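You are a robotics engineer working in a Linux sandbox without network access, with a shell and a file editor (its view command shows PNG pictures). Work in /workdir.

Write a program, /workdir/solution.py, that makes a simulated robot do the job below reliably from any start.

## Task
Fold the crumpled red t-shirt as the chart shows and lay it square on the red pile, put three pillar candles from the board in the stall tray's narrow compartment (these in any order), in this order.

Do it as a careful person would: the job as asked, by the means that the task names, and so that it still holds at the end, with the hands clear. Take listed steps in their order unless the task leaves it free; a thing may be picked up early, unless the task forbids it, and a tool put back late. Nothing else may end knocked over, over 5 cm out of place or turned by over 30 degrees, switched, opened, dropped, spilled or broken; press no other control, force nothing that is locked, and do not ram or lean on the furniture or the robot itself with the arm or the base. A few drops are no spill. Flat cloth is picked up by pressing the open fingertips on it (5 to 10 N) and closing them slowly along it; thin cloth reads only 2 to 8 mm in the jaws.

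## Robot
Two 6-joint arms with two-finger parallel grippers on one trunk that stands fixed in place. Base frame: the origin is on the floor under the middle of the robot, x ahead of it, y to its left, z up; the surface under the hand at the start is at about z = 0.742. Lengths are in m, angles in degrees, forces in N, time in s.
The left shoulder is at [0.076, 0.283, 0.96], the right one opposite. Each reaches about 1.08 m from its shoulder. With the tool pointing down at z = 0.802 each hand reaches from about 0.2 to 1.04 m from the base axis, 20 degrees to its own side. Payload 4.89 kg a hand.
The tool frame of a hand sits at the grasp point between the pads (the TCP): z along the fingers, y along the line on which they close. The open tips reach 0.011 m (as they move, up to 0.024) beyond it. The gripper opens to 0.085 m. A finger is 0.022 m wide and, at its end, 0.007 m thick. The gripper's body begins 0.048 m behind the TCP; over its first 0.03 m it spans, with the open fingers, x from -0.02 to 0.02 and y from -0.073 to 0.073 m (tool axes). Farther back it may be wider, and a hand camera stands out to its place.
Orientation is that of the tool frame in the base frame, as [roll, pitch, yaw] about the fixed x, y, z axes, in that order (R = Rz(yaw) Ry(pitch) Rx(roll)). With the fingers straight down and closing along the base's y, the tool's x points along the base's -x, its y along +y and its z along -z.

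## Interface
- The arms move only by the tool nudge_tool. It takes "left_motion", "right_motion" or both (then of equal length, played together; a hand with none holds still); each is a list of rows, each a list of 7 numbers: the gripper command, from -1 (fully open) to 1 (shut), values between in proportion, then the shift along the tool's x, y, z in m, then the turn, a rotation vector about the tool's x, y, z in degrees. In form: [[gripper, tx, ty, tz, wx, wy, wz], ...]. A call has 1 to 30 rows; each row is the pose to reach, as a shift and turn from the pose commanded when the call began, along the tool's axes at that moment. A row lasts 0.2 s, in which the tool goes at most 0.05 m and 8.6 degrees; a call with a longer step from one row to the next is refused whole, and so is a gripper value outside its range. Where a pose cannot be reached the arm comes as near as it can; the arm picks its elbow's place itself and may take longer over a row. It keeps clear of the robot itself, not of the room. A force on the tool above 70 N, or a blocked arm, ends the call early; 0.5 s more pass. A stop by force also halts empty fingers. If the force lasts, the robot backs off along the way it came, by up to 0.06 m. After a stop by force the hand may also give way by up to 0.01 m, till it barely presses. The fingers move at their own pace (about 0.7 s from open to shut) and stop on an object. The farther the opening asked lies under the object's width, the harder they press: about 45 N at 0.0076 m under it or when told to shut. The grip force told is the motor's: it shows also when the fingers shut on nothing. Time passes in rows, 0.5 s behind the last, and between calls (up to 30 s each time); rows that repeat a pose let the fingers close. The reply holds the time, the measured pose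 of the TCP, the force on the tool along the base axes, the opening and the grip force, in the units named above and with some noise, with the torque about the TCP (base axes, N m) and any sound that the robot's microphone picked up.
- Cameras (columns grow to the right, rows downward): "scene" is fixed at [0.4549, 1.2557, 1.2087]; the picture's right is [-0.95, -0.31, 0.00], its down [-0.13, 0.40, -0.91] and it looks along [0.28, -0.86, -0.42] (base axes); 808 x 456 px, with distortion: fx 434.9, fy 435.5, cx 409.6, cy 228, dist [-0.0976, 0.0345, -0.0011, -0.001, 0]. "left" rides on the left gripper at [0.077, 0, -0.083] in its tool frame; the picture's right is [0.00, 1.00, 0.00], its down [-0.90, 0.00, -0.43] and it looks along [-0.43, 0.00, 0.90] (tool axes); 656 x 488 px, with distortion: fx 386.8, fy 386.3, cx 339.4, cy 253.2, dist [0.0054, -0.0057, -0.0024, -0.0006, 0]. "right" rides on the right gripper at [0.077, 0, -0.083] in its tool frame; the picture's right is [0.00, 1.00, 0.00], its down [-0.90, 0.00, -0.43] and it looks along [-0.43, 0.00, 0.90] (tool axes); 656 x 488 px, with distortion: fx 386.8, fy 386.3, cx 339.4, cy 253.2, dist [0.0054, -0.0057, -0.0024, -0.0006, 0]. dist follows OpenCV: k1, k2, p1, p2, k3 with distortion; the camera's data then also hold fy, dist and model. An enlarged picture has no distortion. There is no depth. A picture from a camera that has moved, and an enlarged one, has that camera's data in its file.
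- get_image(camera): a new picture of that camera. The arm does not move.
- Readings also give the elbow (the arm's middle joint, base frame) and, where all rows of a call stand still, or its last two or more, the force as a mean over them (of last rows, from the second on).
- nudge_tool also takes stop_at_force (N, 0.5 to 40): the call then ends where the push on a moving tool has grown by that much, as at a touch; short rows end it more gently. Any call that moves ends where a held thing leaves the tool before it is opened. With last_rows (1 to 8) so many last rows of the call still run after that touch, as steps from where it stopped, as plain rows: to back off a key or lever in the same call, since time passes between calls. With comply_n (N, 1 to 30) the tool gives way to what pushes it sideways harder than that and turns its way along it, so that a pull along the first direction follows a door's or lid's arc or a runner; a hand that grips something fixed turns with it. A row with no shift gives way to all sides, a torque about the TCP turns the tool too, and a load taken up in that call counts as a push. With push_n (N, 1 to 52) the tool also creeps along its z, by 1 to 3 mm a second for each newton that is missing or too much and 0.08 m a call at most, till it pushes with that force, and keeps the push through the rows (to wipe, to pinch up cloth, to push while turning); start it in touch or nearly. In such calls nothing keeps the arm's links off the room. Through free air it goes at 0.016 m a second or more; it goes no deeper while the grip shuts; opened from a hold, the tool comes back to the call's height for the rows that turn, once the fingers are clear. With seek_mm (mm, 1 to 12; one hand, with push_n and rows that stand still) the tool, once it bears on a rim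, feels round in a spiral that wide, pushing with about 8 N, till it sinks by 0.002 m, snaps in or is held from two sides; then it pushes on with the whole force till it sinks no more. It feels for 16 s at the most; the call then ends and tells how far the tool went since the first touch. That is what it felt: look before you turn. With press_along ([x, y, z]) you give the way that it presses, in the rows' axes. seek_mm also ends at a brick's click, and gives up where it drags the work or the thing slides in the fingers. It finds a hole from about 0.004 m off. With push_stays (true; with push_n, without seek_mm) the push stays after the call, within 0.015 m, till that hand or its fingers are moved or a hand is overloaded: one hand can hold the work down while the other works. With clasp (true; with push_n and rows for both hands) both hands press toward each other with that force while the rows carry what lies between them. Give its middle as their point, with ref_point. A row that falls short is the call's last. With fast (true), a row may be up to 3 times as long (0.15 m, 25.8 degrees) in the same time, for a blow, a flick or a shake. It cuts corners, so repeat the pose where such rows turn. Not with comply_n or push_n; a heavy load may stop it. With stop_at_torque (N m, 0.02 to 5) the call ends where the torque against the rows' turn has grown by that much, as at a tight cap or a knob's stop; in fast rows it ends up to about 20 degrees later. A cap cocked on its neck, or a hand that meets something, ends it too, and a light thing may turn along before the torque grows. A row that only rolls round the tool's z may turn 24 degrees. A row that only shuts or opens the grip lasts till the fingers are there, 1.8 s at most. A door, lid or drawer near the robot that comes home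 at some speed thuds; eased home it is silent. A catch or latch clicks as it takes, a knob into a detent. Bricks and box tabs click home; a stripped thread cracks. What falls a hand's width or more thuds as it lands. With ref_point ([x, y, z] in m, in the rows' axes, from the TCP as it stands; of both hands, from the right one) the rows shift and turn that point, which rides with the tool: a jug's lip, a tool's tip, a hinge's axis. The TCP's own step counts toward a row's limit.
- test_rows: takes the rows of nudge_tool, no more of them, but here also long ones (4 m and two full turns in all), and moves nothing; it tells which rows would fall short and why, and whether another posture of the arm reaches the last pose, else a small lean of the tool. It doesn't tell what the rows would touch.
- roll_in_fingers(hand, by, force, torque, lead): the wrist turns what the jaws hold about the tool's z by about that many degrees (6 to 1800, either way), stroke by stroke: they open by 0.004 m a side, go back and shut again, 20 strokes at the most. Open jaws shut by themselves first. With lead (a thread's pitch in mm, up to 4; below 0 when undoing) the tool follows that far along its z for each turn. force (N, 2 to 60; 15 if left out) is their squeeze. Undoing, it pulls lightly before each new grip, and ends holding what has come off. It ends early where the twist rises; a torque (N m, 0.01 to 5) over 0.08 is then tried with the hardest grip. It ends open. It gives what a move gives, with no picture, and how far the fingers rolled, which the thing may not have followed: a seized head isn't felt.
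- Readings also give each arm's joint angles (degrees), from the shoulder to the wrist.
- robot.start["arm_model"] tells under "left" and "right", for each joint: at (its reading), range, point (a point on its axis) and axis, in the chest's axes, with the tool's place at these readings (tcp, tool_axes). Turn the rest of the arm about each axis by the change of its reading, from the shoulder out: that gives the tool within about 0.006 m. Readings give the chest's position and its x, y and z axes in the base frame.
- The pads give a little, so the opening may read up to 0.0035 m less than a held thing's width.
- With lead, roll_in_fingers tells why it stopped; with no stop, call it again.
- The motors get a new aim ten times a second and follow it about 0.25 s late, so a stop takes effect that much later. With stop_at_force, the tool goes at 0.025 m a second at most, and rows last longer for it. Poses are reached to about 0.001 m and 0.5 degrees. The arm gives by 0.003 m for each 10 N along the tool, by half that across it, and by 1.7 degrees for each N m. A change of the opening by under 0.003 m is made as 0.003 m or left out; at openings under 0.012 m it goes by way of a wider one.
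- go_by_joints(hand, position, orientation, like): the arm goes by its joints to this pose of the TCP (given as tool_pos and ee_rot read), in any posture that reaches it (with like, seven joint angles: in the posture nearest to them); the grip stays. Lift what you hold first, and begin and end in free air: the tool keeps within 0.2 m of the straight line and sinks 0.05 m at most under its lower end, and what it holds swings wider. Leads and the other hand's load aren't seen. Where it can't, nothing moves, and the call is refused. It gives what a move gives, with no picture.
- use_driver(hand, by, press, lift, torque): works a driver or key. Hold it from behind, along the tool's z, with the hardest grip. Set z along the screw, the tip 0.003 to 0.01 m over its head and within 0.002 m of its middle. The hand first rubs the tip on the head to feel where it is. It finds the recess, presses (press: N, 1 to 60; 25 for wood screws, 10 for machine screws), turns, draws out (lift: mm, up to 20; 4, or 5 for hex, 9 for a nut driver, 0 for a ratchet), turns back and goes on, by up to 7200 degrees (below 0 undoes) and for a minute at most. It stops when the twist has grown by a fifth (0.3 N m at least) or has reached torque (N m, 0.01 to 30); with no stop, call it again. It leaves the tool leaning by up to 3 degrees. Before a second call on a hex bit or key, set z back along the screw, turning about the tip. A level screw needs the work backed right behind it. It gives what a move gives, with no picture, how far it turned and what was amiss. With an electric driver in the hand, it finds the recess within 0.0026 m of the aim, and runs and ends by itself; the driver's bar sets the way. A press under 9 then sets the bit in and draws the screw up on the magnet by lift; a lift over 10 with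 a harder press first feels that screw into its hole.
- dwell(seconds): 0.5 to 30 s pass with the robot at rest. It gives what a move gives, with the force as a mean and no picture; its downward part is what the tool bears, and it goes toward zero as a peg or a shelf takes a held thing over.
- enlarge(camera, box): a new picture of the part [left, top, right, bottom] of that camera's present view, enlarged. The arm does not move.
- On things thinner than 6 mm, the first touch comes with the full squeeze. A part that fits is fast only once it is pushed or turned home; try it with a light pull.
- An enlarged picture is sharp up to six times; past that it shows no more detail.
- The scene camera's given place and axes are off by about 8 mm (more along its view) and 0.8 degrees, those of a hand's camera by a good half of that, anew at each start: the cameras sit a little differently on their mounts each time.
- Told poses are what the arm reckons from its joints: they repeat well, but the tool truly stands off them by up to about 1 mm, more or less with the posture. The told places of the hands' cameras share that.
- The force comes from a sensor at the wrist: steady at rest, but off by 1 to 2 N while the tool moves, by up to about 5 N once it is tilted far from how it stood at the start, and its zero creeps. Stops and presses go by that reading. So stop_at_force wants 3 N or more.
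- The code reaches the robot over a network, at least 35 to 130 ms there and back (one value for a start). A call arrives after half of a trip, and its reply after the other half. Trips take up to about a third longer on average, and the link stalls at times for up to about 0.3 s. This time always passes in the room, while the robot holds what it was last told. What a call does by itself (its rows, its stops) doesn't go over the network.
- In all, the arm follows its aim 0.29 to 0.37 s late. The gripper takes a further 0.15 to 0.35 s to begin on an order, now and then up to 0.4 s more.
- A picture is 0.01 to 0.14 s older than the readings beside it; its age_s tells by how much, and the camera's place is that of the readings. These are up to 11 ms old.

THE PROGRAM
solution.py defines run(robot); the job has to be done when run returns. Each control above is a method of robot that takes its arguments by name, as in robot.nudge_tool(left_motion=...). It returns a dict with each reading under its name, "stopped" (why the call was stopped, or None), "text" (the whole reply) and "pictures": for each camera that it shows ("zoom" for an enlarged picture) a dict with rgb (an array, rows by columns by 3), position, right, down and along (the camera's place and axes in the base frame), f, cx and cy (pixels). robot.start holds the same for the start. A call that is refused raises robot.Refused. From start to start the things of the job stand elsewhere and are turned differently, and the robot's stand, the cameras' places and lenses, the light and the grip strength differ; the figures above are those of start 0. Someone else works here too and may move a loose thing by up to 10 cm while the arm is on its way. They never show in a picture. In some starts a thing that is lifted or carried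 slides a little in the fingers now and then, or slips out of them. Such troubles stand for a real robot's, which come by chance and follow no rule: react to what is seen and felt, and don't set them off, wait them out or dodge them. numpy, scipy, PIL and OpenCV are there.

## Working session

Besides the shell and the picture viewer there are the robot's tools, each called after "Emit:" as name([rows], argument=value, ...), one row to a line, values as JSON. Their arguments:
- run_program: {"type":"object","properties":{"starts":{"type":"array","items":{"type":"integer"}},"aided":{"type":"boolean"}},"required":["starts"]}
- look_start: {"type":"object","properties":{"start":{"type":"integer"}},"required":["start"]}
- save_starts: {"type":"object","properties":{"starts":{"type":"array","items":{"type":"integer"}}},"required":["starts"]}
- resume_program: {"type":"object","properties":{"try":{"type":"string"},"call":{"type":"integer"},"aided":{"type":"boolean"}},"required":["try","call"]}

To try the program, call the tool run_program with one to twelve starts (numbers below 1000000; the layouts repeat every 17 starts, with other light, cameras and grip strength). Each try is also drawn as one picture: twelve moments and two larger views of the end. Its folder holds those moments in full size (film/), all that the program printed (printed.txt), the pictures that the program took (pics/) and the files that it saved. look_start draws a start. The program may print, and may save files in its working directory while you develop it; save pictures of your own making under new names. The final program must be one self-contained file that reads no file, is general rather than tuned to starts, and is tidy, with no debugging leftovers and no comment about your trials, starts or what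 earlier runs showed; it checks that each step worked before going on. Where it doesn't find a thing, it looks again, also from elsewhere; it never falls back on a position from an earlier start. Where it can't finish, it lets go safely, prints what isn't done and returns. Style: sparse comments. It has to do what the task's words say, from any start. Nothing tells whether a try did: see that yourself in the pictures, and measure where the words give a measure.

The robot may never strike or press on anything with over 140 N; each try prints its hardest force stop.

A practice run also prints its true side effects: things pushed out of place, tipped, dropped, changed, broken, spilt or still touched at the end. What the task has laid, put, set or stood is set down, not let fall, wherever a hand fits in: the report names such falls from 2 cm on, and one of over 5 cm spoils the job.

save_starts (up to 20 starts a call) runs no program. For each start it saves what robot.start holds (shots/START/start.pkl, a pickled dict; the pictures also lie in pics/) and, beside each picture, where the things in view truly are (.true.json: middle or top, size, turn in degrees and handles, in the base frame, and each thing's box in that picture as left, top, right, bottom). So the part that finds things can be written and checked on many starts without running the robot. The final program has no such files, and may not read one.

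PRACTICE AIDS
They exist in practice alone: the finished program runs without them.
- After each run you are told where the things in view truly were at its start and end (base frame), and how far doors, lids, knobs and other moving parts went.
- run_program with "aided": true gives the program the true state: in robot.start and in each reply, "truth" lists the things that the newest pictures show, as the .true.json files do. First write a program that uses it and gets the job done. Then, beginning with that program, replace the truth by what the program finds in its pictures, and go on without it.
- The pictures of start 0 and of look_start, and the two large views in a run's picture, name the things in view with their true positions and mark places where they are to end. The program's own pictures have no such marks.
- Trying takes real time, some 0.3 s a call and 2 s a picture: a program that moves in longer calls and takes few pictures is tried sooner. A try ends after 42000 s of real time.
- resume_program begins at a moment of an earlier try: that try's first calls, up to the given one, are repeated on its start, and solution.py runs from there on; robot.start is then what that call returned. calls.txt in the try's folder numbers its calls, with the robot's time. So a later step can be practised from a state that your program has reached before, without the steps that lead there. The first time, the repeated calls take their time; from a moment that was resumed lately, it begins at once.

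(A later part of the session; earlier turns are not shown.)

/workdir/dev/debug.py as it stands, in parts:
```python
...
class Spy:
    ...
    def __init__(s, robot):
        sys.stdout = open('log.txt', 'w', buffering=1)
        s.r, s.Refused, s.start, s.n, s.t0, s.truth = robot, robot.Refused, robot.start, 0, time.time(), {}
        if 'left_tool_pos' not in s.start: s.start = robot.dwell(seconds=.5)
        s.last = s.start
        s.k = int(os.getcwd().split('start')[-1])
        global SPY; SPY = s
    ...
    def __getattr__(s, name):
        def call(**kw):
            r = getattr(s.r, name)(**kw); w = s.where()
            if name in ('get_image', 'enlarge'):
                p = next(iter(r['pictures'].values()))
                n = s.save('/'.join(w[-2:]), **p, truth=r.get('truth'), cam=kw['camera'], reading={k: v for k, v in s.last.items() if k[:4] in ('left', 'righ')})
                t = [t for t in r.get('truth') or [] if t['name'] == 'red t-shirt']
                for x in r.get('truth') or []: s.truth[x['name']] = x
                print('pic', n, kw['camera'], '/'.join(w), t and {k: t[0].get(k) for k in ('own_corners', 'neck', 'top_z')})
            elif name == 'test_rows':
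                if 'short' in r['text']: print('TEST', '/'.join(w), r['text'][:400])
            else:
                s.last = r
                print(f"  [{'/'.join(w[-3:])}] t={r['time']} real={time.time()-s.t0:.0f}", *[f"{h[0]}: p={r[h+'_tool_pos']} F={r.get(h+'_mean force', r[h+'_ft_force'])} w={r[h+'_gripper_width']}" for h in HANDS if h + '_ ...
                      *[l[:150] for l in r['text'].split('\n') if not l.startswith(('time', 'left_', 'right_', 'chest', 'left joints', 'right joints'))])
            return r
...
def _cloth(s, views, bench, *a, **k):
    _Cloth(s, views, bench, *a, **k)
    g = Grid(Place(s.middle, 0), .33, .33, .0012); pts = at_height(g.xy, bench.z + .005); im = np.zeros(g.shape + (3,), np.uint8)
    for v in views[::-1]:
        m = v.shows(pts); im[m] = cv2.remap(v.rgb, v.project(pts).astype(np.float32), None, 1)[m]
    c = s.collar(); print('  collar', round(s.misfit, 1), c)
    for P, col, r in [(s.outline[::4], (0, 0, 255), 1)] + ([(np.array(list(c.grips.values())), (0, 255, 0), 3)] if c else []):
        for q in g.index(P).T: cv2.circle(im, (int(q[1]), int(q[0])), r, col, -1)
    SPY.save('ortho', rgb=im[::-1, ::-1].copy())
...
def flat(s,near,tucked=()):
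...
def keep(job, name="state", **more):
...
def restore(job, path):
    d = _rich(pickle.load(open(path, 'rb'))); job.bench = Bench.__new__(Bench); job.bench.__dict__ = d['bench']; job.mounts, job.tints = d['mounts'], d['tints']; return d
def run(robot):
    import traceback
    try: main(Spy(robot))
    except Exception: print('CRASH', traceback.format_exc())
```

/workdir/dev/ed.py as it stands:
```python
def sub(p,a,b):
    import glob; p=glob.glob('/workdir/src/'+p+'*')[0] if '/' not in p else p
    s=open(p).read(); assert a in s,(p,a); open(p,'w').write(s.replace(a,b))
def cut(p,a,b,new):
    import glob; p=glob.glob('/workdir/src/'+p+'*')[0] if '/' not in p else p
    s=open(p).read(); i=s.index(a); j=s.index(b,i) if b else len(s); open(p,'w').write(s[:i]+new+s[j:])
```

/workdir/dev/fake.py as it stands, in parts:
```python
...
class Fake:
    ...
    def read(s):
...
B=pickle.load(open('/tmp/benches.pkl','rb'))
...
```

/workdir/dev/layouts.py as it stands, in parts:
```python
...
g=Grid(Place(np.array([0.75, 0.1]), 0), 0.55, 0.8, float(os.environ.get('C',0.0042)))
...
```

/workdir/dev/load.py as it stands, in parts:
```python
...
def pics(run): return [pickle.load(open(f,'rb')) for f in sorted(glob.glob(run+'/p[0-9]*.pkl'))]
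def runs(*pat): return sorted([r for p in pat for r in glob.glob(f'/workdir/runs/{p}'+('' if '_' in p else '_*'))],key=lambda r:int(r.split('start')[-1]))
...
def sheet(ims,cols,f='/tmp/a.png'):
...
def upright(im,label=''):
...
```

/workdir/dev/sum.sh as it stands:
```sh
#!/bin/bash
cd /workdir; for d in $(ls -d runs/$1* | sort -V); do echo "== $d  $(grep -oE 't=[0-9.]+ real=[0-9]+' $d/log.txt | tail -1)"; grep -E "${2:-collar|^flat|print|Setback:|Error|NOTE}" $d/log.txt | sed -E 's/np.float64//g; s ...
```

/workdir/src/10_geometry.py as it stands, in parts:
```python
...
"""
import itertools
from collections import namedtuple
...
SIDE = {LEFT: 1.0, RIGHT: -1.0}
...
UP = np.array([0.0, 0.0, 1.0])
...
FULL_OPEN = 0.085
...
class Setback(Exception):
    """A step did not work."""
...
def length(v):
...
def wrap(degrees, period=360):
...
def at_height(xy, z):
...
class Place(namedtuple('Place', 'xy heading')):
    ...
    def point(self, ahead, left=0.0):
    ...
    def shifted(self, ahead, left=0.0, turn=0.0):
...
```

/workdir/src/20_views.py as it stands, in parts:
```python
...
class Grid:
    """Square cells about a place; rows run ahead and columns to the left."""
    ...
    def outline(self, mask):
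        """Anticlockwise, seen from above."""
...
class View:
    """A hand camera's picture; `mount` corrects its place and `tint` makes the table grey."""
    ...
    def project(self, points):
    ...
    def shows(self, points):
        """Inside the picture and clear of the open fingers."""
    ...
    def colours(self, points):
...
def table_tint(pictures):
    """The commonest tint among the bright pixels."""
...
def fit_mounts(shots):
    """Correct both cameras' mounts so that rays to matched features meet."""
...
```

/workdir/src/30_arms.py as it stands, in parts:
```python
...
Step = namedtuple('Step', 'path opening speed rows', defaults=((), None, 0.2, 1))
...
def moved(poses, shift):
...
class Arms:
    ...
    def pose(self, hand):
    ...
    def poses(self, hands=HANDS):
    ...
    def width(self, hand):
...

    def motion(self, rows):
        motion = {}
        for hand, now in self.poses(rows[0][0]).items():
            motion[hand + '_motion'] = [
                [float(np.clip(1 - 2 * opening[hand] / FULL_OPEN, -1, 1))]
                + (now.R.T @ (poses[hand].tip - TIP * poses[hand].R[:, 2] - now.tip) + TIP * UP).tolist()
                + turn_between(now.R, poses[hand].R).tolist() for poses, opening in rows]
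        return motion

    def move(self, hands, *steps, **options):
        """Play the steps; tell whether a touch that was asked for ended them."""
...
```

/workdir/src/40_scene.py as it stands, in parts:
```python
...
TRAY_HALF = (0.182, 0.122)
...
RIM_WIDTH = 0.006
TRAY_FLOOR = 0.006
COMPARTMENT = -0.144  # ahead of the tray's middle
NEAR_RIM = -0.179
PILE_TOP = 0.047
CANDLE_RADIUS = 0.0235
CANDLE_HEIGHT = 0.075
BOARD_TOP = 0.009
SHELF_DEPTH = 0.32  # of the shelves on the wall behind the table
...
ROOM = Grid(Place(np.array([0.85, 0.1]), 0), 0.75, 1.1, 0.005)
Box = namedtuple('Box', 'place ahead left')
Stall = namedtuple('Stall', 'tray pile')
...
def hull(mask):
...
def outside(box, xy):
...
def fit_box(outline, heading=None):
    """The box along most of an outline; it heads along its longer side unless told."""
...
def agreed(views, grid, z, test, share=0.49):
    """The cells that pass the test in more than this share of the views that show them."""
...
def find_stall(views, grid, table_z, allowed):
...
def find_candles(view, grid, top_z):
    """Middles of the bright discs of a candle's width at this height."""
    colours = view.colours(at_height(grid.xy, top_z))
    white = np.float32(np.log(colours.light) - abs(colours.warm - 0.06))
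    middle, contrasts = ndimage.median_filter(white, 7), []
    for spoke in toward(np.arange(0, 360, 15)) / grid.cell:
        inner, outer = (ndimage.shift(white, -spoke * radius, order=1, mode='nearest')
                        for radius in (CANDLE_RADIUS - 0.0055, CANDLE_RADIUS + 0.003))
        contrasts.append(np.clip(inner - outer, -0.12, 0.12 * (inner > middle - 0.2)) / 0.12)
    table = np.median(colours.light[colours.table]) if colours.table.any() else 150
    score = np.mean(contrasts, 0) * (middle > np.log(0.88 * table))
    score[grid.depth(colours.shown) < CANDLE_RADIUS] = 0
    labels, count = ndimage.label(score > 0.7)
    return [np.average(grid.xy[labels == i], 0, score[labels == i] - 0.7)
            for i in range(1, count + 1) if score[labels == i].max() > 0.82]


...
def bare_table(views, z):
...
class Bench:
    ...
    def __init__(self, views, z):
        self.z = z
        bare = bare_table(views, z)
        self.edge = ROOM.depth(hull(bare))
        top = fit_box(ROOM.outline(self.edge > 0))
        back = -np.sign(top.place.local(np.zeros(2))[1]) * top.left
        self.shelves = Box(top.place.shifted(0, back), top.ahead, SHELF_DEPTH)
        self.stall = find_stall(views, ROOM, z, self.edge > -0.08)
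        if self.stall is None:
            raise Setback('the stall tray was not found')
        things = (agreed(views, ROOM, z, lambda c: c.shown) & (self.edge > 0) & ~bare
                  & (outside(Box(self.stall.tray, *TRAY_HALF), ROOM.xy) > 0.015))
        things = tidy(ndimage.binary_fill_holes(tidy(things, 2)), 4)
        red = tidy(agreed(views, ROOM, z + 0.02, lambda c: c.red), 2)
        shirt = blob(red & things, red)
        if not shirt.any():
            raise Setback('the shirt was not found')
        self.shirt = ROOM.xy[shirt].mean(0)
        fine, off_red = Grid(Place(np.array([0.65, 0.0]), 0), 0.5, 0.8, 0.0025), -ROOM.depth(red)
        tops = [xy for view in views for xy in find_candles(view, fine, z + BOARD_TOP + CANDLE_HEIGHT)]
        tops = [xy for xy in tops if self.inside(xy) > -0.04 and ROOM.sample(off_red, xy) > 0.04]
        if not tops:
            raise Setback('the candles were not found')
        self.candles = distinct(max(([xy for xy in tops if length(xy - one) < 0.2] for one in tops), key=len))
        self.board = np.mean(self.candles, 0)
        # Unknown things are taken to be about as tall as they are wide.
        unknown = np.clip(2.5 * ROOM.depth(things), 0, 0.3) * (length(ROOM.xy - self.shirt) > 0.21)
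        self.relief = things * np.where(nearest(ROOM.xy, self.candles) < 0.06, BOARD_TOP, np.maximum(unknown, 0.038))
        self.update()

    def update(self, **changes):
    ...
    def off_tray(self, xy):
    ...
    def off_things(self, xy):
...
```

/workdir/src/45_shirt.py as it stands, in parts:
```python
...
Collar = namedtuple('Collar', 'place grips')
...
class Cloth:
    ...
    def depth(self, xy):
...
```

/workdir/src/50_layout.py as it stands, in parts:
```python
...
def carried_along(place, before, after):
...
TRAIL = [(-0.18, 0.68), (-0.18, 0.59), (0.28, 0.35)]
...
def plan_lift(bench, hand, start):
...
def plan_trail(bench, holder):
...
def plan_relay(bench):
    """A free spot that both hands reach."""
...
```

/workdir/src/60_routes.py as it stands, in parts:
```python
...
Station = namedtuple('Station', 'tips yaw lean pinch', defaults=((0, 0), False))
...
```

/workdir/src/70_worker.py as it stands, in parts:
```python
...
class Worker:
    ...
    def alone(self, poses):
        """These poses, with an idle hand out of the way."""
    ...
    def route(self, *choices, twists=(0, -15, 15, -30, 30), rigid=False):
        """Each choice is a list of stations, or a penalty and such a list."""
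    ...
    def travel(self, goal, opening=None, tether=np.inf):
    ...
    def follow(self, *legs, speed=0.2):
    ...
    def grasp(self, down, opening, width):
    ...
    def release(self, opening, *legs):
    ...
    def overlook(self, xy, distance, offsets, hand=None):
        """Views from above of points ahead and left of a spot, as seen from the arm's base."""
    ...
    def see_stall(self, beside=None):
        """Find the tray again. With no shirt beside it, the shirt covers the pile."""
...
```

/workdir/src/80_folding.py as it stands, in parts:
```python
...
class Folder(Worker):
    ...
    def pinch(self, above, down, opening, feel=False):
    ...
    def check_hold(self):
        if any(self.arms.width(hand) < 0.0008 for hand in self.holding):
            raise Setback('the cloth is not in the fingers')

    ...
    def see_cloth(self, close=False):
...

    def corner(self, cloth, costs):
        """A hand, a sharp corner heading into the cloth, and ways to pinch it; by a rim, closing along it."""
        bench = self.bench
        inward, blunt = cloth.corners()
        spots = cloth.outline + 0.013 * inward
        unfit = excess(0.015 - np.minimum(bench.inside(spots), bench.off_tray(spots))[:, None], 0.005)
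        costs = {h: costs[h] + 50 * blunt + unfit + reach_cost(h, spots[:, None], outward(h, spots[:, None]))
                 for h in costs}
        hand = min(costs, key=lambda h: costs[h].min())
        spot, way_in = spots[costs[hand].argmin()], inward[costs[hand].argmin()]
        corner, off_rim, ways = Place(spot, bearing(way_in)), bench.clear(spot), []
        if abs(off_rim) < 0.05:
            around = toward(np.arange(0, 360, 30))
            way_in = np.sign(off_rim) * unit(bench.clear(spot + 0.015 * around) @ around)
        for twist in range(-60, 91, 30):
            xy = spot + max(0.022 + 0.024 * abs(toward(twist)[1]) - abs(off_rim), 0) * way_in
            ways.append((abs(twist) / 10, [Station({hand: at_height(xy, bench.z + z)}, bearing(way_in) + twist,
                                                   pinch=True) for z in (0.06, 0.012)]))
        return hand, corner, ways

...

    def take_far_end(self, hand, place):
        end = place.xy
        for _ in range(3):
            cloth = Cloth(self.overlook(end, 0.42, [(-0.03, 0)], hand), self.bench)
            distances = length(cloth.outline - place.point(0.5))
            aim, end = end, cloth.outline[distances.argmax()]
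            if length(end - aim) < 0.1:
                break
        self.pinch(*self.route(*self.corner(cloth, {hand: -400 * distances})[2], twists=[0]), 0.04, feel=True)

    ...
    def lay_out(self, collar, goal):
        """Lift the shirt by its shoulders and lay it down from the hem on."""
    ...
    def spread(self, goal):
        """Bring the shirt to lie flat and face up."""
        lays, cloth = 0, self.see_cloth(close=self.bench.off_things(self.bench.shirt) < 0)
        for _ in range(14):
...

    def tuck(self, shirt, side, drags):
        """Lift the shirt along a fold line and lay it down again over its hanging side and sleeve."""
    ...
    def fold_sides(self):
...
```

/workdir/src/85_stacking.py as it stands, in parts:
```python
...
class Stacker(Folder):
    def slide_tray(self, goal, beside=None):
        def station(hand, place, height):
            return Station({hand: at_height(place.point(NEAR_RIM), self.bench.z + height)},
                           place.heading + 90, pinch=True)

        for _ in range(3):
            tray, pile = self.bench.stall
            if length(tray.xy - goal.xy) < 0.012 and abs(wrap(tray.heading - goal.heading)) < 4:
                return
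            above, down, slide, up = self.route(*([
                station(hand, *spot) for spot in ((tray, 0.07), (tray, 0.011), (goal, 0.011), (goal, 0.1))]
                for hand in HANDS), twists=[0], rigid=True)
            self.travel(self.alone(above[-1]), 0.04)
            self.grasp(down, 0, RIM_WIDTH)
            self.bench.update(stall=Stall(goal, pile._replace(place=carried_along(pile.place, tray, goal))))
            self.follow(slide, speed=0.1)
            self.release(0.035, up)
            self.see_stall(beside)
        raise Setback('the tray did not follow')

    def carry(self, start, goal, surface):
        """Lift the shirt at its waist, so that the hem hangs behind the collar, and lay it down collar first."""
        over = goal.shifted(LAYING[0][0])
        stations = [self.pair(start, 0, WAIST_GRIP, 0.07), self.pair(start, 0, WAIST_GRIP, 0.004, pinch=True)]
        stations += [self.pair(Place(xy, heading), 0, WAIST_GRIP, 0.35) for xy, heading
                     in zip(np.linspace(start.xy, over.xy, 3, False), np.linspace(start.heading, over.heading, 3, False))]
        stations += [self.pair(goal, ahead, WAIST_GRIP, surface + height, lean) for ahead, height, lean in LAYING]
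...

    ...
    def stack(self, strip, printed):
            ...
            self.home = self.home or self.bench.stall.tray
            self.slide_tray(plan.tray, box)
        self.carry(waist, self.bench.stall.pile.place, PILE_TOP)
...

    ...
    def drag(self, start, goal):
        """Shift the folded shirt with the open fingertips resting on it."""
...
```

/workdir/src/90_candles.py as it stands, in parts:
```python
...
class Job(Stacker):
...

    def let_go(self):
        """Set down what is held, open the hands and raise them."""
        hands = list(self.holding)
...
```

```bash
cd /workdir && cat > /tmp/e.py <<'E'
exec(open('/workdir/dev/ed.py').read())
sub('40',"BOARD_TOP = 0.009","BOARD_TOP = 0.006")
sub('40',"TRAY_FLOOR = 0.006\n","")
sub('40',"    score[grid.depth(colours.shown) < CANDLE_RADIUS] = 0\n","    score[(grid.depth(colours.shown) < CANDLE_RADIUS) | ndimage.median_filter(colours.wood, 9)] = 0\n")
sub('30','''    def motion(self''','''    def grips(self, hand):
        return self.width(hand) > self.opening[hand] + (0.003 if self.opening[hand] else 0.0008)

    def motion(self''')
sub('80',"if any(self.arms.width(hand) < 0.0008 for hand in self.holding):","if not all(map(self.arms.grips, self.holding)):")
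sub('80','''    def take_far_end(''','''    def lay_aside(self, holder):
        """Trail the shirt from this hand onto the free table."""
        place, xy = plan_trail(self.bench, holder)[1], self.arms.pose(holder).tip[:2]
        points = [(plan_lift(self.bench, holder, xy), TRAIL[0][1])]
        points += [(place.point(ahead), z) for ahead, z in TRAIL[:2] + [(0.12, 0.3), (0.16, 0.05)]]
        first, *legs = self.route([Station({holder: at_height(xy, self.bench.z + z)}, 0) for xy, z in points],
                                  twists=range(-60, 91, 30))
        self.travel(self.alone(first[-1]))
        self.bench.shirt = place.xy
        self.follow(*legs)

    def take_far_end(''')
sub('80','''    def corner(self''','''    def find_shirt(self):
        bench = self.bench
        for spot in (bench.shirt, plan_relay(bench), bench.heap, bench.board, bench.stall.tray.xy):
            bench.shirt = spot
            with contextlib.suppress(Setback):
                return self.see_cloth(close=length(spot - bench.heap) < 0.1)
        bench.shirt = bench.stall.pile.place.xy
        raise Setback('the shirt was not found')

    def corner(self''')
sub('80',"self.see_cloth(close=self.bench.off_things(self.bench.shirt) < 0)","self.find_shirt()")
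sub('40',"self.shirt = ROOM.xy[shirt].mean(0)","self.shirt = self.heap = ROOM.xy[shirt].mean(0)")
sub('10',"import itertools","import contextlib\nimport itertools")
cut('85','    def slide_tray(','    def carry(','''    def slide_tray(self, goal, beside=None):
        def station(hand, place, height):
            return Station({hand: at_height(place.point(NEAR_RIM), self.bench.z + height)},
                           place.heading + 90, pinch=True)

        for _ in range(3):
            self.see_stall(beside)
            tray, pile = self.bench.stall
            if length(tray.xy - goal.xy) < 0.012 and abs(wrap(tray.heading - goal.heading)) < 4:
                return
            above, down, slide, up = self.route(*([
                station(hand, *spot) for spot in ((tray, 0.07), (tray, 0.011), (goal, 0.011), (goal, 0.1))]
                for hand in HANDS), twists=[0], rigid=True)
            self.travel(self.alone(above[-1]), 0.04)
            self.grasp(down, 0, RIM_WIDTH)
            self.follow(slide, speed=0.1)
            self.bench.update(stall=Stall(goal, pile._replace(place=carried_along(pile.place, tray, goal))))
            self.release(0.035, up)
        raise Setback('the tray did not follow')

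    def return_tray(self):
        if self.home:
            self.slide_tray(self.home)
            self.home = None

''')
sub('85',"            self.slide_tray(plan.tray, box)","            self.attempt(lambda: self.slide_tray(plan.tray, box), 3)")
s=open('src/85_stacking.py').read()
open('src/85_stacking.py','w').write(s+'''
    def take_off_pile(self):
        pile = self.bench.stall.pile.place
        above, down = self.route(*([
            Station({hand: at_height(pile.point(0.04), self.bench.z + PILE_TOP + z)}, pile.heading + 90, pinch=True)
            for z in (0.09, 0.01)] for hand in HANDS), twists=range(-60, 91, 30))
        self.pinch(above, down, 0.03, feel=True)
        self.lay_aside(*self.holding)
        self.let_go()

    def place_shirt(self):
        on_pile = self.bench.off_tray(self.bench.shirt) < 0
        self.return_tray()
        if on_pile:
            self.take_off_pile()
        self.stack(*self.fold_sides())

    def let_go(self):
        """Set down what is held, open the hands and raise them."""
        arms, bench = self.arms, self.bench
        for hand in sorted(self.holding, key=arms.grips):
            with contextlib.suppress(Setback, self.robot.Refused):
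                height = arms.pose(hand).tip[2] - bench.z
                if arms.grips(hand) and arms.opening[hand]:
                    arms.move([hand], Step([moved(arms.poses([hand]), -height * UP)]), stop_at_force=5)
                elif arms.grips(hand) and len(self.holding) == 1 and height > 0.1:
                    self.lay_aside(hand)
            self.holding.remove(hand)
            with contextlib.suppress(Setback, self.robot.Refused):
                rise = max(bench.z + 0.16 - arms.pose(hand).tip[2], 0) * UP
                arms.move([hand], Step(opening=min(arms.width(hand) + 0.025, FULL_OPEN)),
                          Step([moved(arms.poses([hand]), rise)]))

    def attempt(self, step, tries):
        for left in reversed(range(tries)):
            try:
                return step()
            except (Setback, self.robot.Refused):
                self.let_go()
                if not left:
                    raise
''')
cut('90','''
    def let_go(''',None,'''

def run(robot):
    job = Job(robot)
    steps = [('finding the things', job.survey, 2), ('folding the shirt onto the pile', job.place_shirt, 8),
             ('putting the tray back', job.return_tray, 3), ('putting the candles in the tray', job.stock_candles, 8)]
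    for i, (_, step, tries) in enumerate(steps):
        try:
            job.attempt(step, tries)
        except (Setback, robot.Refused) as trouble:
            print(f"Not done: {', '.join(name for name, *_ in steps[i:])} ({trouble}).")
            return
    print('The shirt lies folded on the pile and three candles stand in the narrow compartment.')
''')
sub('/workdir/dev/debug.py','''def run(robot):
    import traceback
''','''import traceback
_run = run
_let_go = Stacker.let_go
def let_go(s):
    e = sys.exc_info()
    if e[1]: print('NOTE', e[1], [x.name for x in traceback.extract_tb(e[2])][1:], 't=%s' % SPY.last['time'])
    LIMIT[0] -= 1
    if LIMIT[0] < 0: raise RuntimeError('too many setbacks')
    _let_go(s)
Stacker.let_go = let_go
LIMIT = [99]
def _trace(cls, name):
    old = getattr(cls, name)
    def traced(s, *a, **k):
        print('STEP', name, 'call', SPY.calls, 't=%s' % SPY.last['time'], *[x for x in a if isinstance(x, (Place, str, int, float))])
        keep(s, 'state%d' % SPY.calls, home=s.home, args={i: x for i, x in enumerate(a) if not isinstance(x, Cloth)})
        COUNT[name] = COUNT.get(name, 99) - 1
        if COUNT[name] < 0: raise RuntimeError('enough ' + name)
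        return old(s, *a, **k)
    setattr(cls, name, traced)
COUNT = {}
for _n in 'unfurl draw lay_out tuck stack carry square_up drag slide_tray stock_candles'.split(): _trace(Job, _n)
def run(robot):
''')
sub('/workdir/dev/debug.py',"        s.last = s.start\n","        s.last = s.start; s.calls = 0\n")
sub('/workdir/dev/debug.py',"r = getattr(s.r, name)(**kw); w","s.calls += 1; r = getattr(s.r, name)(**kw); w")
sub('/workdir/dev/debug.py',"pts = at_height(g.xy, bench.z + .005)","pts = at_height(g.xy, bench.z + .005 + PILE_TOP * any(a))")
sub('/workdir/dev/sum.sh',"collar|^flat|print|Setback:|Error|NOTE","collar|^flat|print|Error|NOTE|STEP|one:|lies")
E
python3 /tmp/e.py; python3 dev/benches.py; cat > /tmp/exp.py <<'E'
def main(robot):
    LIMIT[0]=2; COUNT.update(unfurl=2,tuck=2)
    _run(robot)
E
dev/build.sh; cat > /tmp/t3.py <<'E'
exec(open('/workdir/dev/fake.py').read())
import traceback
PL=pickle.load(open('/tmp/plans2.pkl','rb'))
for k in map(int,sys.argv[1:] or B):
    b=bench(k); f=Job(Fake()); f.bench=b; f.look=lambda h:None; f.robot.w=.006; t0=time.time()
    L,L2,s,H=PL[k]; print(k,'%.1f %.1f %.1f'%(L.cost,L2.cost,H.cost),s.xy.round(2),round(s.heading),H.tray and (H.tray.xy.round(2),round(H.tray.heading)),H.rest and (H.rest.xy.round(2),round(H.rest.heading)))
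    f.see_stall=lambda beside=None: f.overlook(b.stall.tray.xy,.56,[(0,0)]); f.see_packet=lambda e,*a: e
    try:
        assert f.lay_out(Collar(L.flat,{h:L.flat.point(-.06,.14*SIDE[h]) for h in HANDS}),L.flat)
        f.tuck(f.tuck(L.flat,L.side,L.drags),L2.side,L2.drags)
        f.stack(s,s.shifted(-.16)); p=b.stall.pile.place; f.drag(p.shifted(.01,.01,3),p); f.return_tray()
    except (Setback,AssertionError) as e: print('   FAIL',e,[(x.name,x.lineno) for x in traceback.extract_tb(e.__traceback__)])
E
python3 dev/layouts.py >/dev/null; python3 /tmp/t3.py | cut -c1-250
```

```text
0 33.6 22.4 21.4 [0.97 0.31] -4 (array([0.67, 0.5 ]), -33) (array([0.87, 0.22]), -30)
1 3.1 3.1 3.1 [0.88 0.05] 1 None None
2 6.2 4.4 3.8 [ 1.02 -0.22] -8 (array([0.78, 0.1 ]), -13) None
3 2.3 1.7 1.5 [0.87 0.1 ] 10 None None
4 3.4 3.4 3.4 [ 0.87 -0.01] -17 (array([0.64, 0.36]), -23) None
5 7.5 5.8 5.4 [ 0.9  -0.12] -47 (array([0.86, 0.28]), -47) None
6 4.2 3.7 3.7 [ 0.87 -0.12] -32 (array([0.79, 0.28]), -41) None
7 3.6 3.1 3.1 [ 0.84 -0.  ] 1 (array([0.54, 0.28]), 6) None
8 20.1 18.0 17.5 [0.86 0.34] -5 (array([0.56, 0.54]), -20) (array([0.57, 0.28]), -20)
9 3.7 2.0 1.8 [ 0.98 -0.27] -14 None None
10 4.8 4.0 3.9 [ 0.9  -0.15] -35 (array([0.82, 0.27]), -47) None
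11 3.4 3.3 3.3 [ 0.85 -0.03] -17 (array([0.62, 0.32]), -17) None
12 1.5 1.2 1.0 [ 0.83 -0.03] -7 None None
13 3.5 3.5 3.5 [0.87 0.06] 4 (array([0.55, 0.32]), 7) None
14 17.5 11.2 5.1 [ 1.07 -0.17] -6 (array([0.83, 0.14]), -14) None
15 5.0 2.3 1.7 [ 1.02 -0.2 ] -11 None None
16 3.6 3.5 3.4 [0.82 0.04] 6 (array([0.55, 0.29]), 11) NoneTraceback (most recent call last):
  File "/workdir/dev/layouts.py", line 13, in <module>
    D=plan_draw(b); draw(im,D.point(np.array([-.32,-.32,-.12,.04,.04,-.12]),np.array([-.22,.22,.22,.13,-.13,-.22])),(255,255,255)); print('shoulder',[distance_from(h,D.point(-.06)).round(3) for h in HANDS])
TypeError: plan_draw() missing 1 required positional argument: 'holder'
```

Emit:
run_program(starts=[104,105])

```text
start 104: the program ran to its end; ended at 302 s after 102 calls; force stops 0; side effects: none; picture: runs/049_start104/film.png
truly, at the start (base frame, m): red t-shirt middle [1.002, -0.556, 0.773], its own corners (two of the hem, then the upper outer ends) [[0.974, -0.632, 0.752], [0.901, -0.475, 0.752], [1.03, -0.492, 0.752], [1.014, -0.577, 0.751]], the middle of its top edge [1.031, -0.49, 0.752], 19% lying open; pillar candle middle [0.642, -0.544, 0.793], turned 157.0 degrees; stall tray's narrow compartment top [0.738, 0.235, 0.752], turned -102.0 degrees; pillar candle middle [0.699, -0.412, 0.793], turned 157.0 degrees; pillar candle middle [0.67, -0.478, 0.793], turned 157.0 degrees; board middle [0.674, -0.469, 0.751], turned 157.0 degrees
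truly, at the end (base frame, m): red t-shirt middle [0.702, -0.089, 0.752], its own corners (two of the hem, then the upper outer ends) [[0.69, -0.306, 0.748], [0.532, -0.248, 0.68], [0.79, -0.127, 0.766], [0.874, -0.098, 0.748]], the middle of its top edge [0.82, 0.114, 0.774], 50% lying open; pillar candle middle [0.642, -0.544, 0.793], turned 157.0 degrees; stall tray's narrow compartment top [0.735, 0.277, 0.752], turned -107.0 degrees; pillar candle middle [0.699, -0.412, 0.793], turned 157.0 degrees; pillar candle middle [0.67, -0.478, 0.793], turned 157.0 degrees

start 105: the program ran to its end; ended at 55 s after 34 calls; force stops 0; side effects: none; picture: runs/049_start105/film.png
truly, at the start (base frame, m): red t-shirt middle [0.814, -0.251, 0.759], its own corners (two of the hem, then the upper outer ends) [[0.799, -0.33, 0.738], [0.701, -0.188, 0.738], [0.83, -0.183, 0.738], [0.829, -0.269, 0.737]], the middle of its top edge [0.832, -0.18, 0.738], 19% lying open; pillar candle middle [0.458, -0.192, 0.779], turned 88.0 degrees; stall tray's narrow compartment top [0.419, 0.458, 0.738], turned -89.0 degrees; pillar candle middle [0.529, -0.194, 0.779], turned 88.0 degrees; pillar candle middle [0.386, -0.19, 0.779], turned 88.0 degrees; plastic tray middle [0.796, -0.266, 0.751], turned -82.0 degrees; board middle [0.468, -0.192, 0.737], turned 88.0 degrees
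truly, at the end (base frame, m): red t-shirt middle [0.814, -0.251, 0.759], its own corners (two of the hem, then the upper outer ends) [[0.799, -0.33, 0.738], [0.701, -0.188, 0.738], [0.83, -0.183, 0.738], [0.829, -0.269, 0.737]], the middle of its top edge [0.832, -0.18, 0.738], 19% lying open; pillar candle middle [0.458, -0.192, 0.779], turned 88.0 degrees; stall tray's narrow compartment top [0.419, 0.458, 0.738], turned -89.0 degrees; pillar candle middle [0.529, -0.194, 0.779], turned 88.0 degrees; pillar candle middle [0.386, -0.19, 0.779], turned 88.0 degrees; board middle [0.468, -0.192, 0.737], turned 88.0 degrees
```

```bash
cd /workdir; dev/sum.sh 049; ASP=1 python3 dev/sheet.py 049 6 316 ortho
```

```text
== runs/049_start104  t=302.2 real=1566
  [survey/touch_table] t=21.3 real=16 r: p=[0.705, -0.209, 0.770] F=[0.2, 0.2, 1.0] w=0.014 stopped in row 7 (right hand): the force on the tool changed by as much as was
  collar 26.9 None
STEP unfurl call 21 t=42.1
  [unfurl/trail/pinch] t=51.8 real=60 r: p=[0.902, -0.493, 0.774] F=[-0.1, 1.0, 2.4] w=0.040 stopped in row 13 (right hand): the force on the tool changed by as much as w
  collar 30.5 None
  collar 31.2 None
  [unfurl/take_far_end/pinch] t=80.3 real=298 l: p=[0.589, -0.186, 0.772] F=[-0.8, 0.0, 2.1] w=0.040 stopped in row 13 (left hand): the force on the tool changed by as mu
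STEP draw call 36 t=87.5 right Place(xy=([ 0.886, -0.139]), heading=(-6.785))
  [spread/unfurl/draw] t=98.9 real=473 l: p=[0.966, 0.103, 1.011] F=[-1.6, -2.3, 1.4] w=0.004 r: p=[0.908, -0.32, 1.363] F=[1.3, 3.5, -2.6] w=0.004 stopped in row 30 (rig
  collar 0.6 Collar(place=Place(xy=([ 0.874, -0.119]), heading=(-9.479)), grips={'left': ([0.84 , 0.027]), 'right': ([ 0.786, -0.242])})
flat None q80 0.009 from near [0. 0.] 0.0 out () sleeves True
  print [-0.126  0.006] 0.5 332
STEP lay_out call 44 t=114.2 Place(xy=([ 1.02 , -0.201]), heading=(-8.387))
  collar 1.0 Collar(place=Place(xy=([ 1.016, -0.199]), heading=(-2.542)), grips={'left': ([ 0.968, -0.056]), 'right': ([ 0.939, -0.329])})
flat Place(xy=([ 1.021, -0.194]), heading=(-5.222)) q80 0.008 from near [0.005 0.005] -2.7 out () sleeves True
  print [-0.163  0.006] -1.1 952
STEP tuck call 55 t=149.9 Place(xy=([ 1.021, -0.194]), heading=(-5.222)) -1
  collar 17.1 None
flat Place(xy=([ 1.022, -0.247]), heading=(-7.837)) q80 0.009 from near [0.006 0.004] 0.8 out 0.003 sleeves False
  print [-0.161  0.009] -7.1 895
STEP tuck call 66 t=180.8 Place(xy=([ 1.022, -0.247]), heading=(-7.837)) 1
  collar 23.0 None
flat Place(xy=([ 1.033, -0.214]), heading=(-6.720)) q80 0.005 from near [0.006 0.005] 1.6 out 0.014 sleeves False
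  print [-0.166  0.009] 1.1 1084
NOTE a side did not fold neatly ['place_shirt', 'fold_sides'] t=210.8
  collar 23.0 None
STEP unfurl call 81 t=223.7
  [unfurl/trail/pinch] t=233.6 real=1101 r: p=[0.552, -0.252, 0.770] F=[-0.5, 1.1, 2.0] w=0.040 stopped in row 13 (right hand): the force on the tool changed by as much a
  collar 29.9 None
  [unfurl/take_far_end/pinch] t=267.4 real=1349 l: p=[0.759, -0.117, 0.772] F=[-0.6, -0.1, 1.9] w=0.04 stopped in row 13 (left hand): the force on the tool changed by as 
STEP draw call 94 t=274.6 right Place(xy=([ 0.886, -0.139]), heading=(-6.785))
  [spread/unfurl/draw] t=285.1 real=1486 l: p=[0.967, 0.109, 1.010] F=[-2.4, -2.6, 1.7] w=0.003 r: p=[0.908, -0.318, 1.362] F=[1.5, 3.6, -2.7] w=0.003 stopped in row 27 (
  collar 30.2 None
STEP unfurl call 102 t=302.2
    if COUNT[name] < 0: raise RuntimeError('enough ' + name)
RuntimeError: enough unfurl
== runs/049_start105  t=55.2 real=41
  [survey/touch_table] t=24.1 real=19 l: p=[0.580, 0.029, 0.756] F=[-0.6, -0.1, 0.9] w=0.014 stopped in row 11 (left hand): the force on the tool changed by as much as wa
NOTE the stall tray was not found ['survey', '__init__'] t=27.8
  [survey/touch_table] t=51.4 real=39 l: p=[0.580, 0.029, 0.756] F=[-0.6, -0.3, 1.4] w=0.015 stopped in row 11 (left hand): the force on the tool changed by as much as wa
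NOTE the stall tray was not found ['survey', '__init__'] t=55.2
Not done: finding the things, folding the shirt onto the pile, putting the tray back, putting the candles in the tray (the stall tray was not found).
```

View /tmp/a.png

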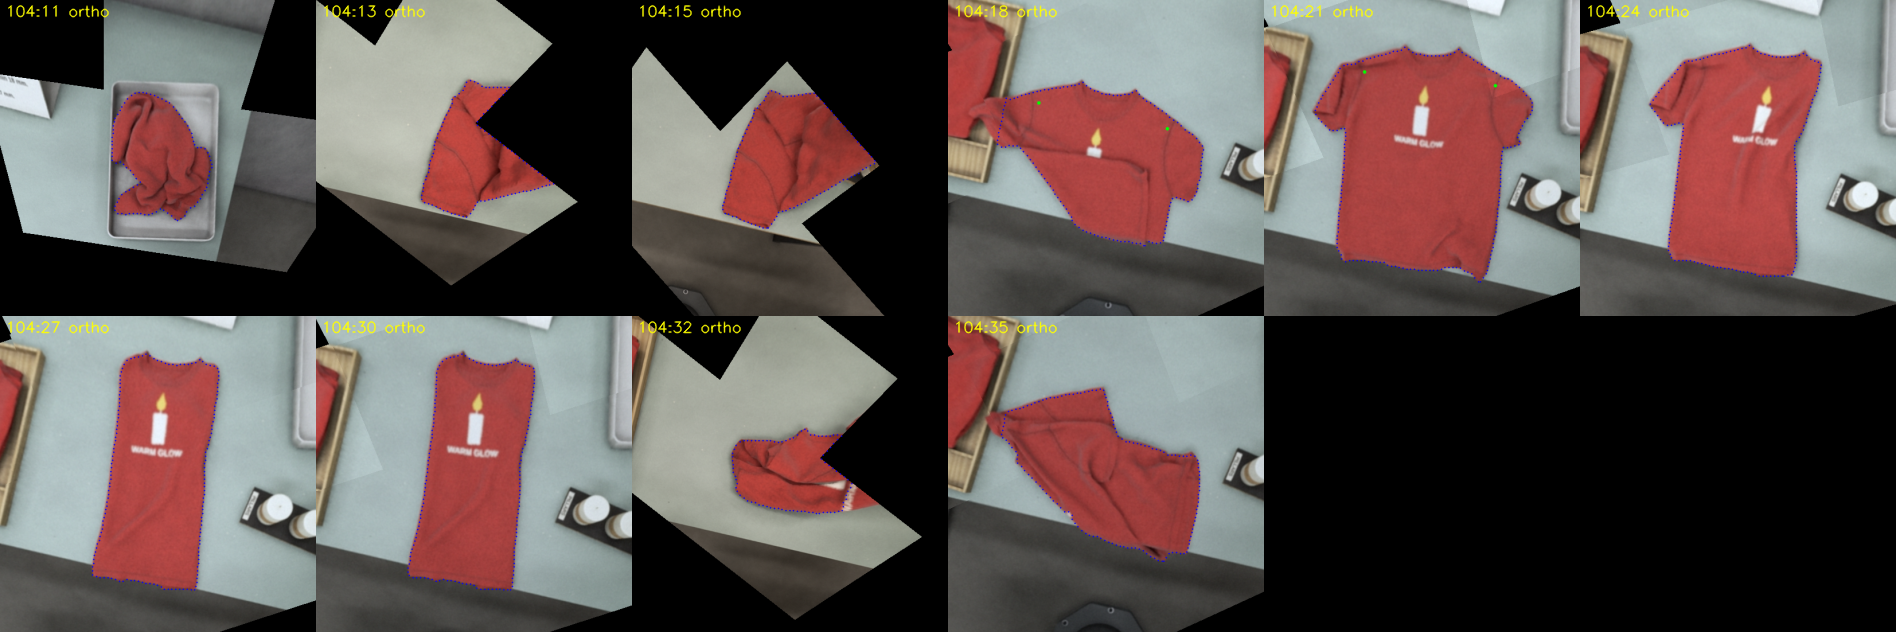

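```bash
cd /workdir; grep -E "draw" runs/049_start104/log.txt | cut -c1-200; grep -A12 "STEP unfurl call 21" runs/049_start104/log.txt | cut -c1-170; cat > /tmp/s2.py <<'E'
exec(open('/workdir/dev/fake.py').read())
ims=[]
P=pics('runs/049_start105')[:8]; zt=.733; M=fit_mounts([(p['cam'],p) for p in P])
tint={h:table_tint([p for p in P if p['cam']==h]) for h in HANDS}; print(tint)
V=[View(p,M[p['cam']],tint[p['cam']]) for p in P]
g=Grid(B[3]['stall'].tray,.24,.18,.0025); pts=at_height(g.xy,zt+.022)
for v in V: ims.append(upright(cv2.remap(v.rgb,v.project(pts).astype(np.float32),None,1)*(.4+.6*v.shows(pts))[...,None]))
ims.append(upright(np.dstack([agreed(V,g,zt+.022,lambda c:c.red),agreed(V,g,zt+.022,lambda c:c.wood),agreed(V,g,zt+.022,lambda c:c.wood|c.red)])*255))
for v in V: c=v.colours(pts); ims.append(upright(np.dstack([c.red,c.wood,c.table])*255))
sheet(ims,9)
E
python3 /tmp/s2.py
```

```text
STEP draw call 36 t=87.5 right Place(xy=array([ 0.886, -0.139]), heading=np.float64(-6.785858948080278))
  [unfurl/draw/travel] t=92.1 real=408 l: p=[0.9656, 0.1084, 1.0055] F=[-1.6, 0.1, -0.6] w=0.0043 r: p=[0.9219, -0.2157, 1.2746] F=[0.4, 1.1, -0.2] w=0.0043
  [spread/unfurl/draw] t=98.9 real=473 l: p=[0.9666, 0.1037, 1.0114] F=[-1.6, -2.3, 1.4] w=0.0043 r: p=[0.9084, -0.32, 1.3639] F=[1.3, 3.5, -2.6] w=0.0043 stopped in row 30 (right hand): the force on 
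  [unfurl/draw/follow] t=104.9 real=542 l: p=[0.7901, 0.122, 0.7891] F=[-2.5, -1.5, 3.2] w=0.004 r: p=[0.4284, -0.2448, 0.8089] F=[2.9, 2.4, -2.0] w=0.0043
  [unfurl/draw/release] t=109.0 real=582 l: p=[0.7927, 0.1252, 0.9239] F=[-2.2, 0.7, -0.9] w=0.0505 r: p=[0.432, -0.2422, 0.9399] F=[0.6, 1.0, -2.5] w=0.0499
STEP draw call 94 t=274.6 right Place(xy=array([ 0.886, -0.139]), heading=np.float64(-6.785858948080278))
  [unfurl/draw/travel] t=279.0 real=1447 l: p=[0.9675, 0.1095, 1.0055] F=[-1.6, -0.4, -0.2] w=0.0037 r: p=[0.9203, -0.2267, 1.2853] F=[0.7, 1.3, -0.9] w=0.0028
  [spread/unfurl/draw] t=285.1 real=1486 l: p=[0.9677, 0.1093, 1.0103] F=[-2.4, -2.6, 1.7] w=0.0037 r: p=[0.9087, -0.3188, 1.3625] F=[1.5, 3.6, -2.7] w=0.0031 stopped in row 27 (left hand): the force 
  [unfurl/draw/follow] t=290.8 real=1528 l: p=[0.7987, 0.1244, 0.7979] F=[1.1, 0.6, 9.4] w=0.0037 r: p=[0.4323, -0.2428, 0.8052] F=[1.5, 1.5, -2.3] w=0.0028
  [unfurl/draw/release] t=295.7 real=1559 l: p=[0.8007, 0.1213, 0.9237] F=[-0.9, 0.5, -0.8] w=0.0505 r: p=[0.4313, -0.2414, 0.9398] F=[0.4, 1.0, -1.9] w=0.0505
STEP unfurl call 21 t=42.1
  route r: yaw -268 leans [0, 0, 10, 50, 51, 41, 22]
  [trail/pinch/travel] t=48.4 real=47 l: p=[0.3698, 0.4799, 1.1743] F=[0.1, 0.4, 0.3] w=0.0403 r: p=[0.9027, -0.4935, 0.831] F=[-0.2, 0.9, 0.7] w=0.0409
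  [unfurl/trail/pinch] t=51.8 real=60 r: p=[0.902, -0.4935, 0.7748] F=[-0.1, 1.0, 2.4] w=0.0409 stopped in row 13 (right hand): the force on the tool changed by as much a
  [unfurl/trail/pinch] t=53.1 real=70 r: p=[0.9018, -0.4935, 0.7744] F=[0.07, 1.06, 4.82] w=0.0409
  [unfurl/trail/pinch] t=54.8 real=85 r: p=[0.902, -0.4941, 0.7764] F=[1.25, 1.25, 6.27] w=0.0043
  [unfurl/trail/follow] t=61.5 real=146 r: p=[0.7681, -0.0497, 1.4422] F=[-0.2, 1.9, 2.3] w=0.004
  [unfurl/trail/follow] t=62.9 real=157 r: p=[0.7345, 0.0589, 1.4422] F=[-0.9, 2.3, 3.8] w=0.004
  [unfurl/trail/follow] t=68.8 real=200 r: p=[0.7148, -0.3954, 1.1195] F=[0.3, 1.5, 1.0] w=0.004
  [take_far_end/overlook/travel] t=72.9 real=235 l: p=[0.7069, -0.0857, 1.0712] F=[-0.2, 0.2, -0.3] w=0.0849
pic 12 left place_shirt/fold_sides/spread/unfurl/take_far_end/overlook []
  collar 30.5 None
  [take_far_end/overlook/travel] t=74.6 real=249 l: p=[0.5799, -0.1651, 1.0718] F=[0.3, -0.1, -0.7] w=0.0849
{'left': array([0.9516, 1.    , 0.9394]), 'right': array([0.968 , 1.    , 0.9211])}
```

View /tmp/a.png

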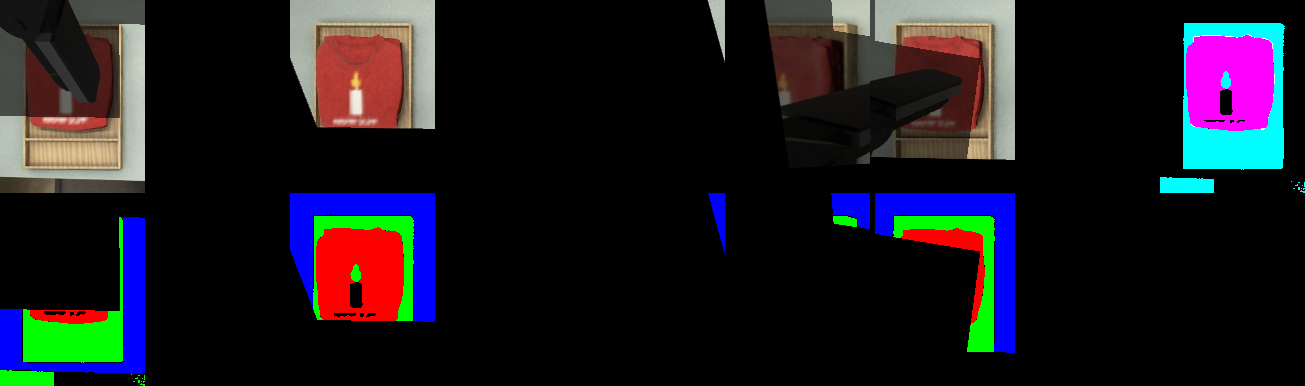

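```bash
cd /workdir; cat > /tmp/s3.py <<'E'
exec(open('/workdir/dev/fake.py').read()); exec(open('/workdir/dev/debug.py').read().split('def _plain')[1].join(['def _plain','']).split('import traceback')[0])
ims=[]; run='runs/049_start104'; f=Job(Fake()); restore(f,run+'/state21.pkl'); b=f.bench
g=Grid(b.stall.tray,.26,.26,.002); pts=at_height(g.xy,b.z+.022)
for n,p in enumerate(pics(run),1):
    if p.get('cam') and n>8:
        v=View(p,f.mounts[p['cam']],f.tints[p['cam']])
        if v.shows(pts)[b.off_tray(g.xy)<0].mean()<.03: continue
        im=cv2.remap(v.rgb,v.project(pts).astype(np.float32),None,1); im[abs(b.off_tray(g.xy))<.0012]=(0,0,255); ims.append(upright(im,n))
P=pics('runs/049_start105')[:8]; zt=.733; M=fit_mounts([(p['cam'],p) for p in P])
tint={h:table_tint([p for p in P if p['cam']==h]) for h in HANDS}
V=[View(p,M[p['cam']],tint[p['cam']]) for p in P]; edge=ROOM.depth(hull(bare_table(V,zt)))
ims=ims[:3]+ims[-2:]+[upright(np.dstack([agreed(V,ROOM,zt+.022,lambda c:c.red),agreed(V,ROOM,zt+.022,lambda c:c.wood),edge>-.08])*255)]
sheet(ims,3)
E
python3 /tmp/s3.py
```

```text
(no output)
```

View /tmp/a.png

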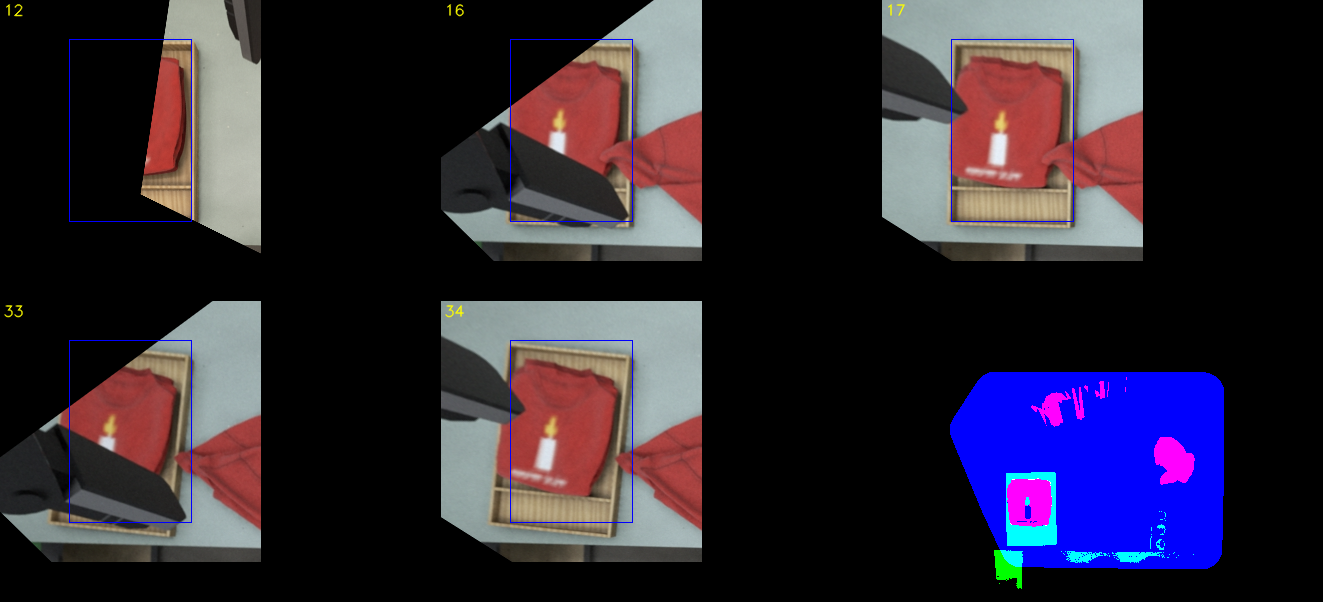

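```bash
cd /workdir; cat > /tmp/w.py <<'E'
exec(open('/workdir/dev/fake.py').read())
for run in runs('036','048','049'):
    P=pics(run)[:8]; zt=.737
    tint={h:table_tint([p for p in P if p['cam']==h]) for h in HANDS}
    V=[View(p,np.zeros(6),tint[p['cam']]) for p in P]; top=fit_box(ROOM.outline(hull(bare_table(V,zt)))); o=outside(top,ROOM.xy)
    s=find_stall(V,ROOM,zt,o<-.005); F=[];T=[]
    t=outside(Box(s.tray,*TRAY_HALF),ROOM.xy)
    for v in V:
        c=v.colours(at_height(ROOM.xy,zt+.02)); br=np.quantile(v.rgb[::8,::8,1],.85)
        F+=list(c.light[c.wood&(o>.02)&(o<.12)&(t<.3)]/br); T+=list(c.light[c.wood&(t<0)&(t>-.008)]/br)
    print(run[-3:],len(F),np.quantile(F or [0],[.5,.9,.99]).round(2),np.quantile(T,[.02,.1,.5]).round(2),end='\n')
E
python3 /tmp/w.py
```

```text
rt0 523 [0.35 0.51 0.68] [0.46 0.52 0.8 ]
rt1 761 [0.26 0.57 0.72] [0.44 0.57 0.82]
rt2 748 [0.31 0.44 0.54] [0.35 0.53 0.83]
rt3 175 [0.48 0.73 0.84] [0.32 0.44 0.68]
rt4 694 [0.33 0.6  0.75] [0.36 0.47 0.73]
rt5 1929 [0.27 0.47 0.52] [0.4  0.48 0.73]
rt6 1297 [0.42 0.61 0.76] [0.36 0.48 0.8 ]
rt7 0 [0. 0. 0.] [0.41 0.47 0.75]
rt8 279 [0.47 0.66 0.73] [0.38 0.53 0.78]
102 507 [0.42 0.58 0.75] [0.44 0.51 0.81]
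104 546 [0.3  0.47 0.58] [0.34 0.4  0.7 ]
104 528 [0.3  0.48 0.58] [0.34 0.4  0.69]
105 671 [0.32 0.62 0.76] [0.36 0.47 0.66]
109 1379 [0.23 0.48 0.72] [0.29 0.43 0.71]
110 470 [0.46 0.67 0.84] [0.36 0.54 0.78]
111 614 [0.37 0.52 0.59] [0.29 0.42 0.81]
114 497 [0.42 0.73 0.84] [0.31 0.45 0.69]
116 1083 [0.4  0.87 0.91] [0.46 0.55 0.78]
118 456 [0.31 0.61 0.71] [0.29 0.35 0.61]
```

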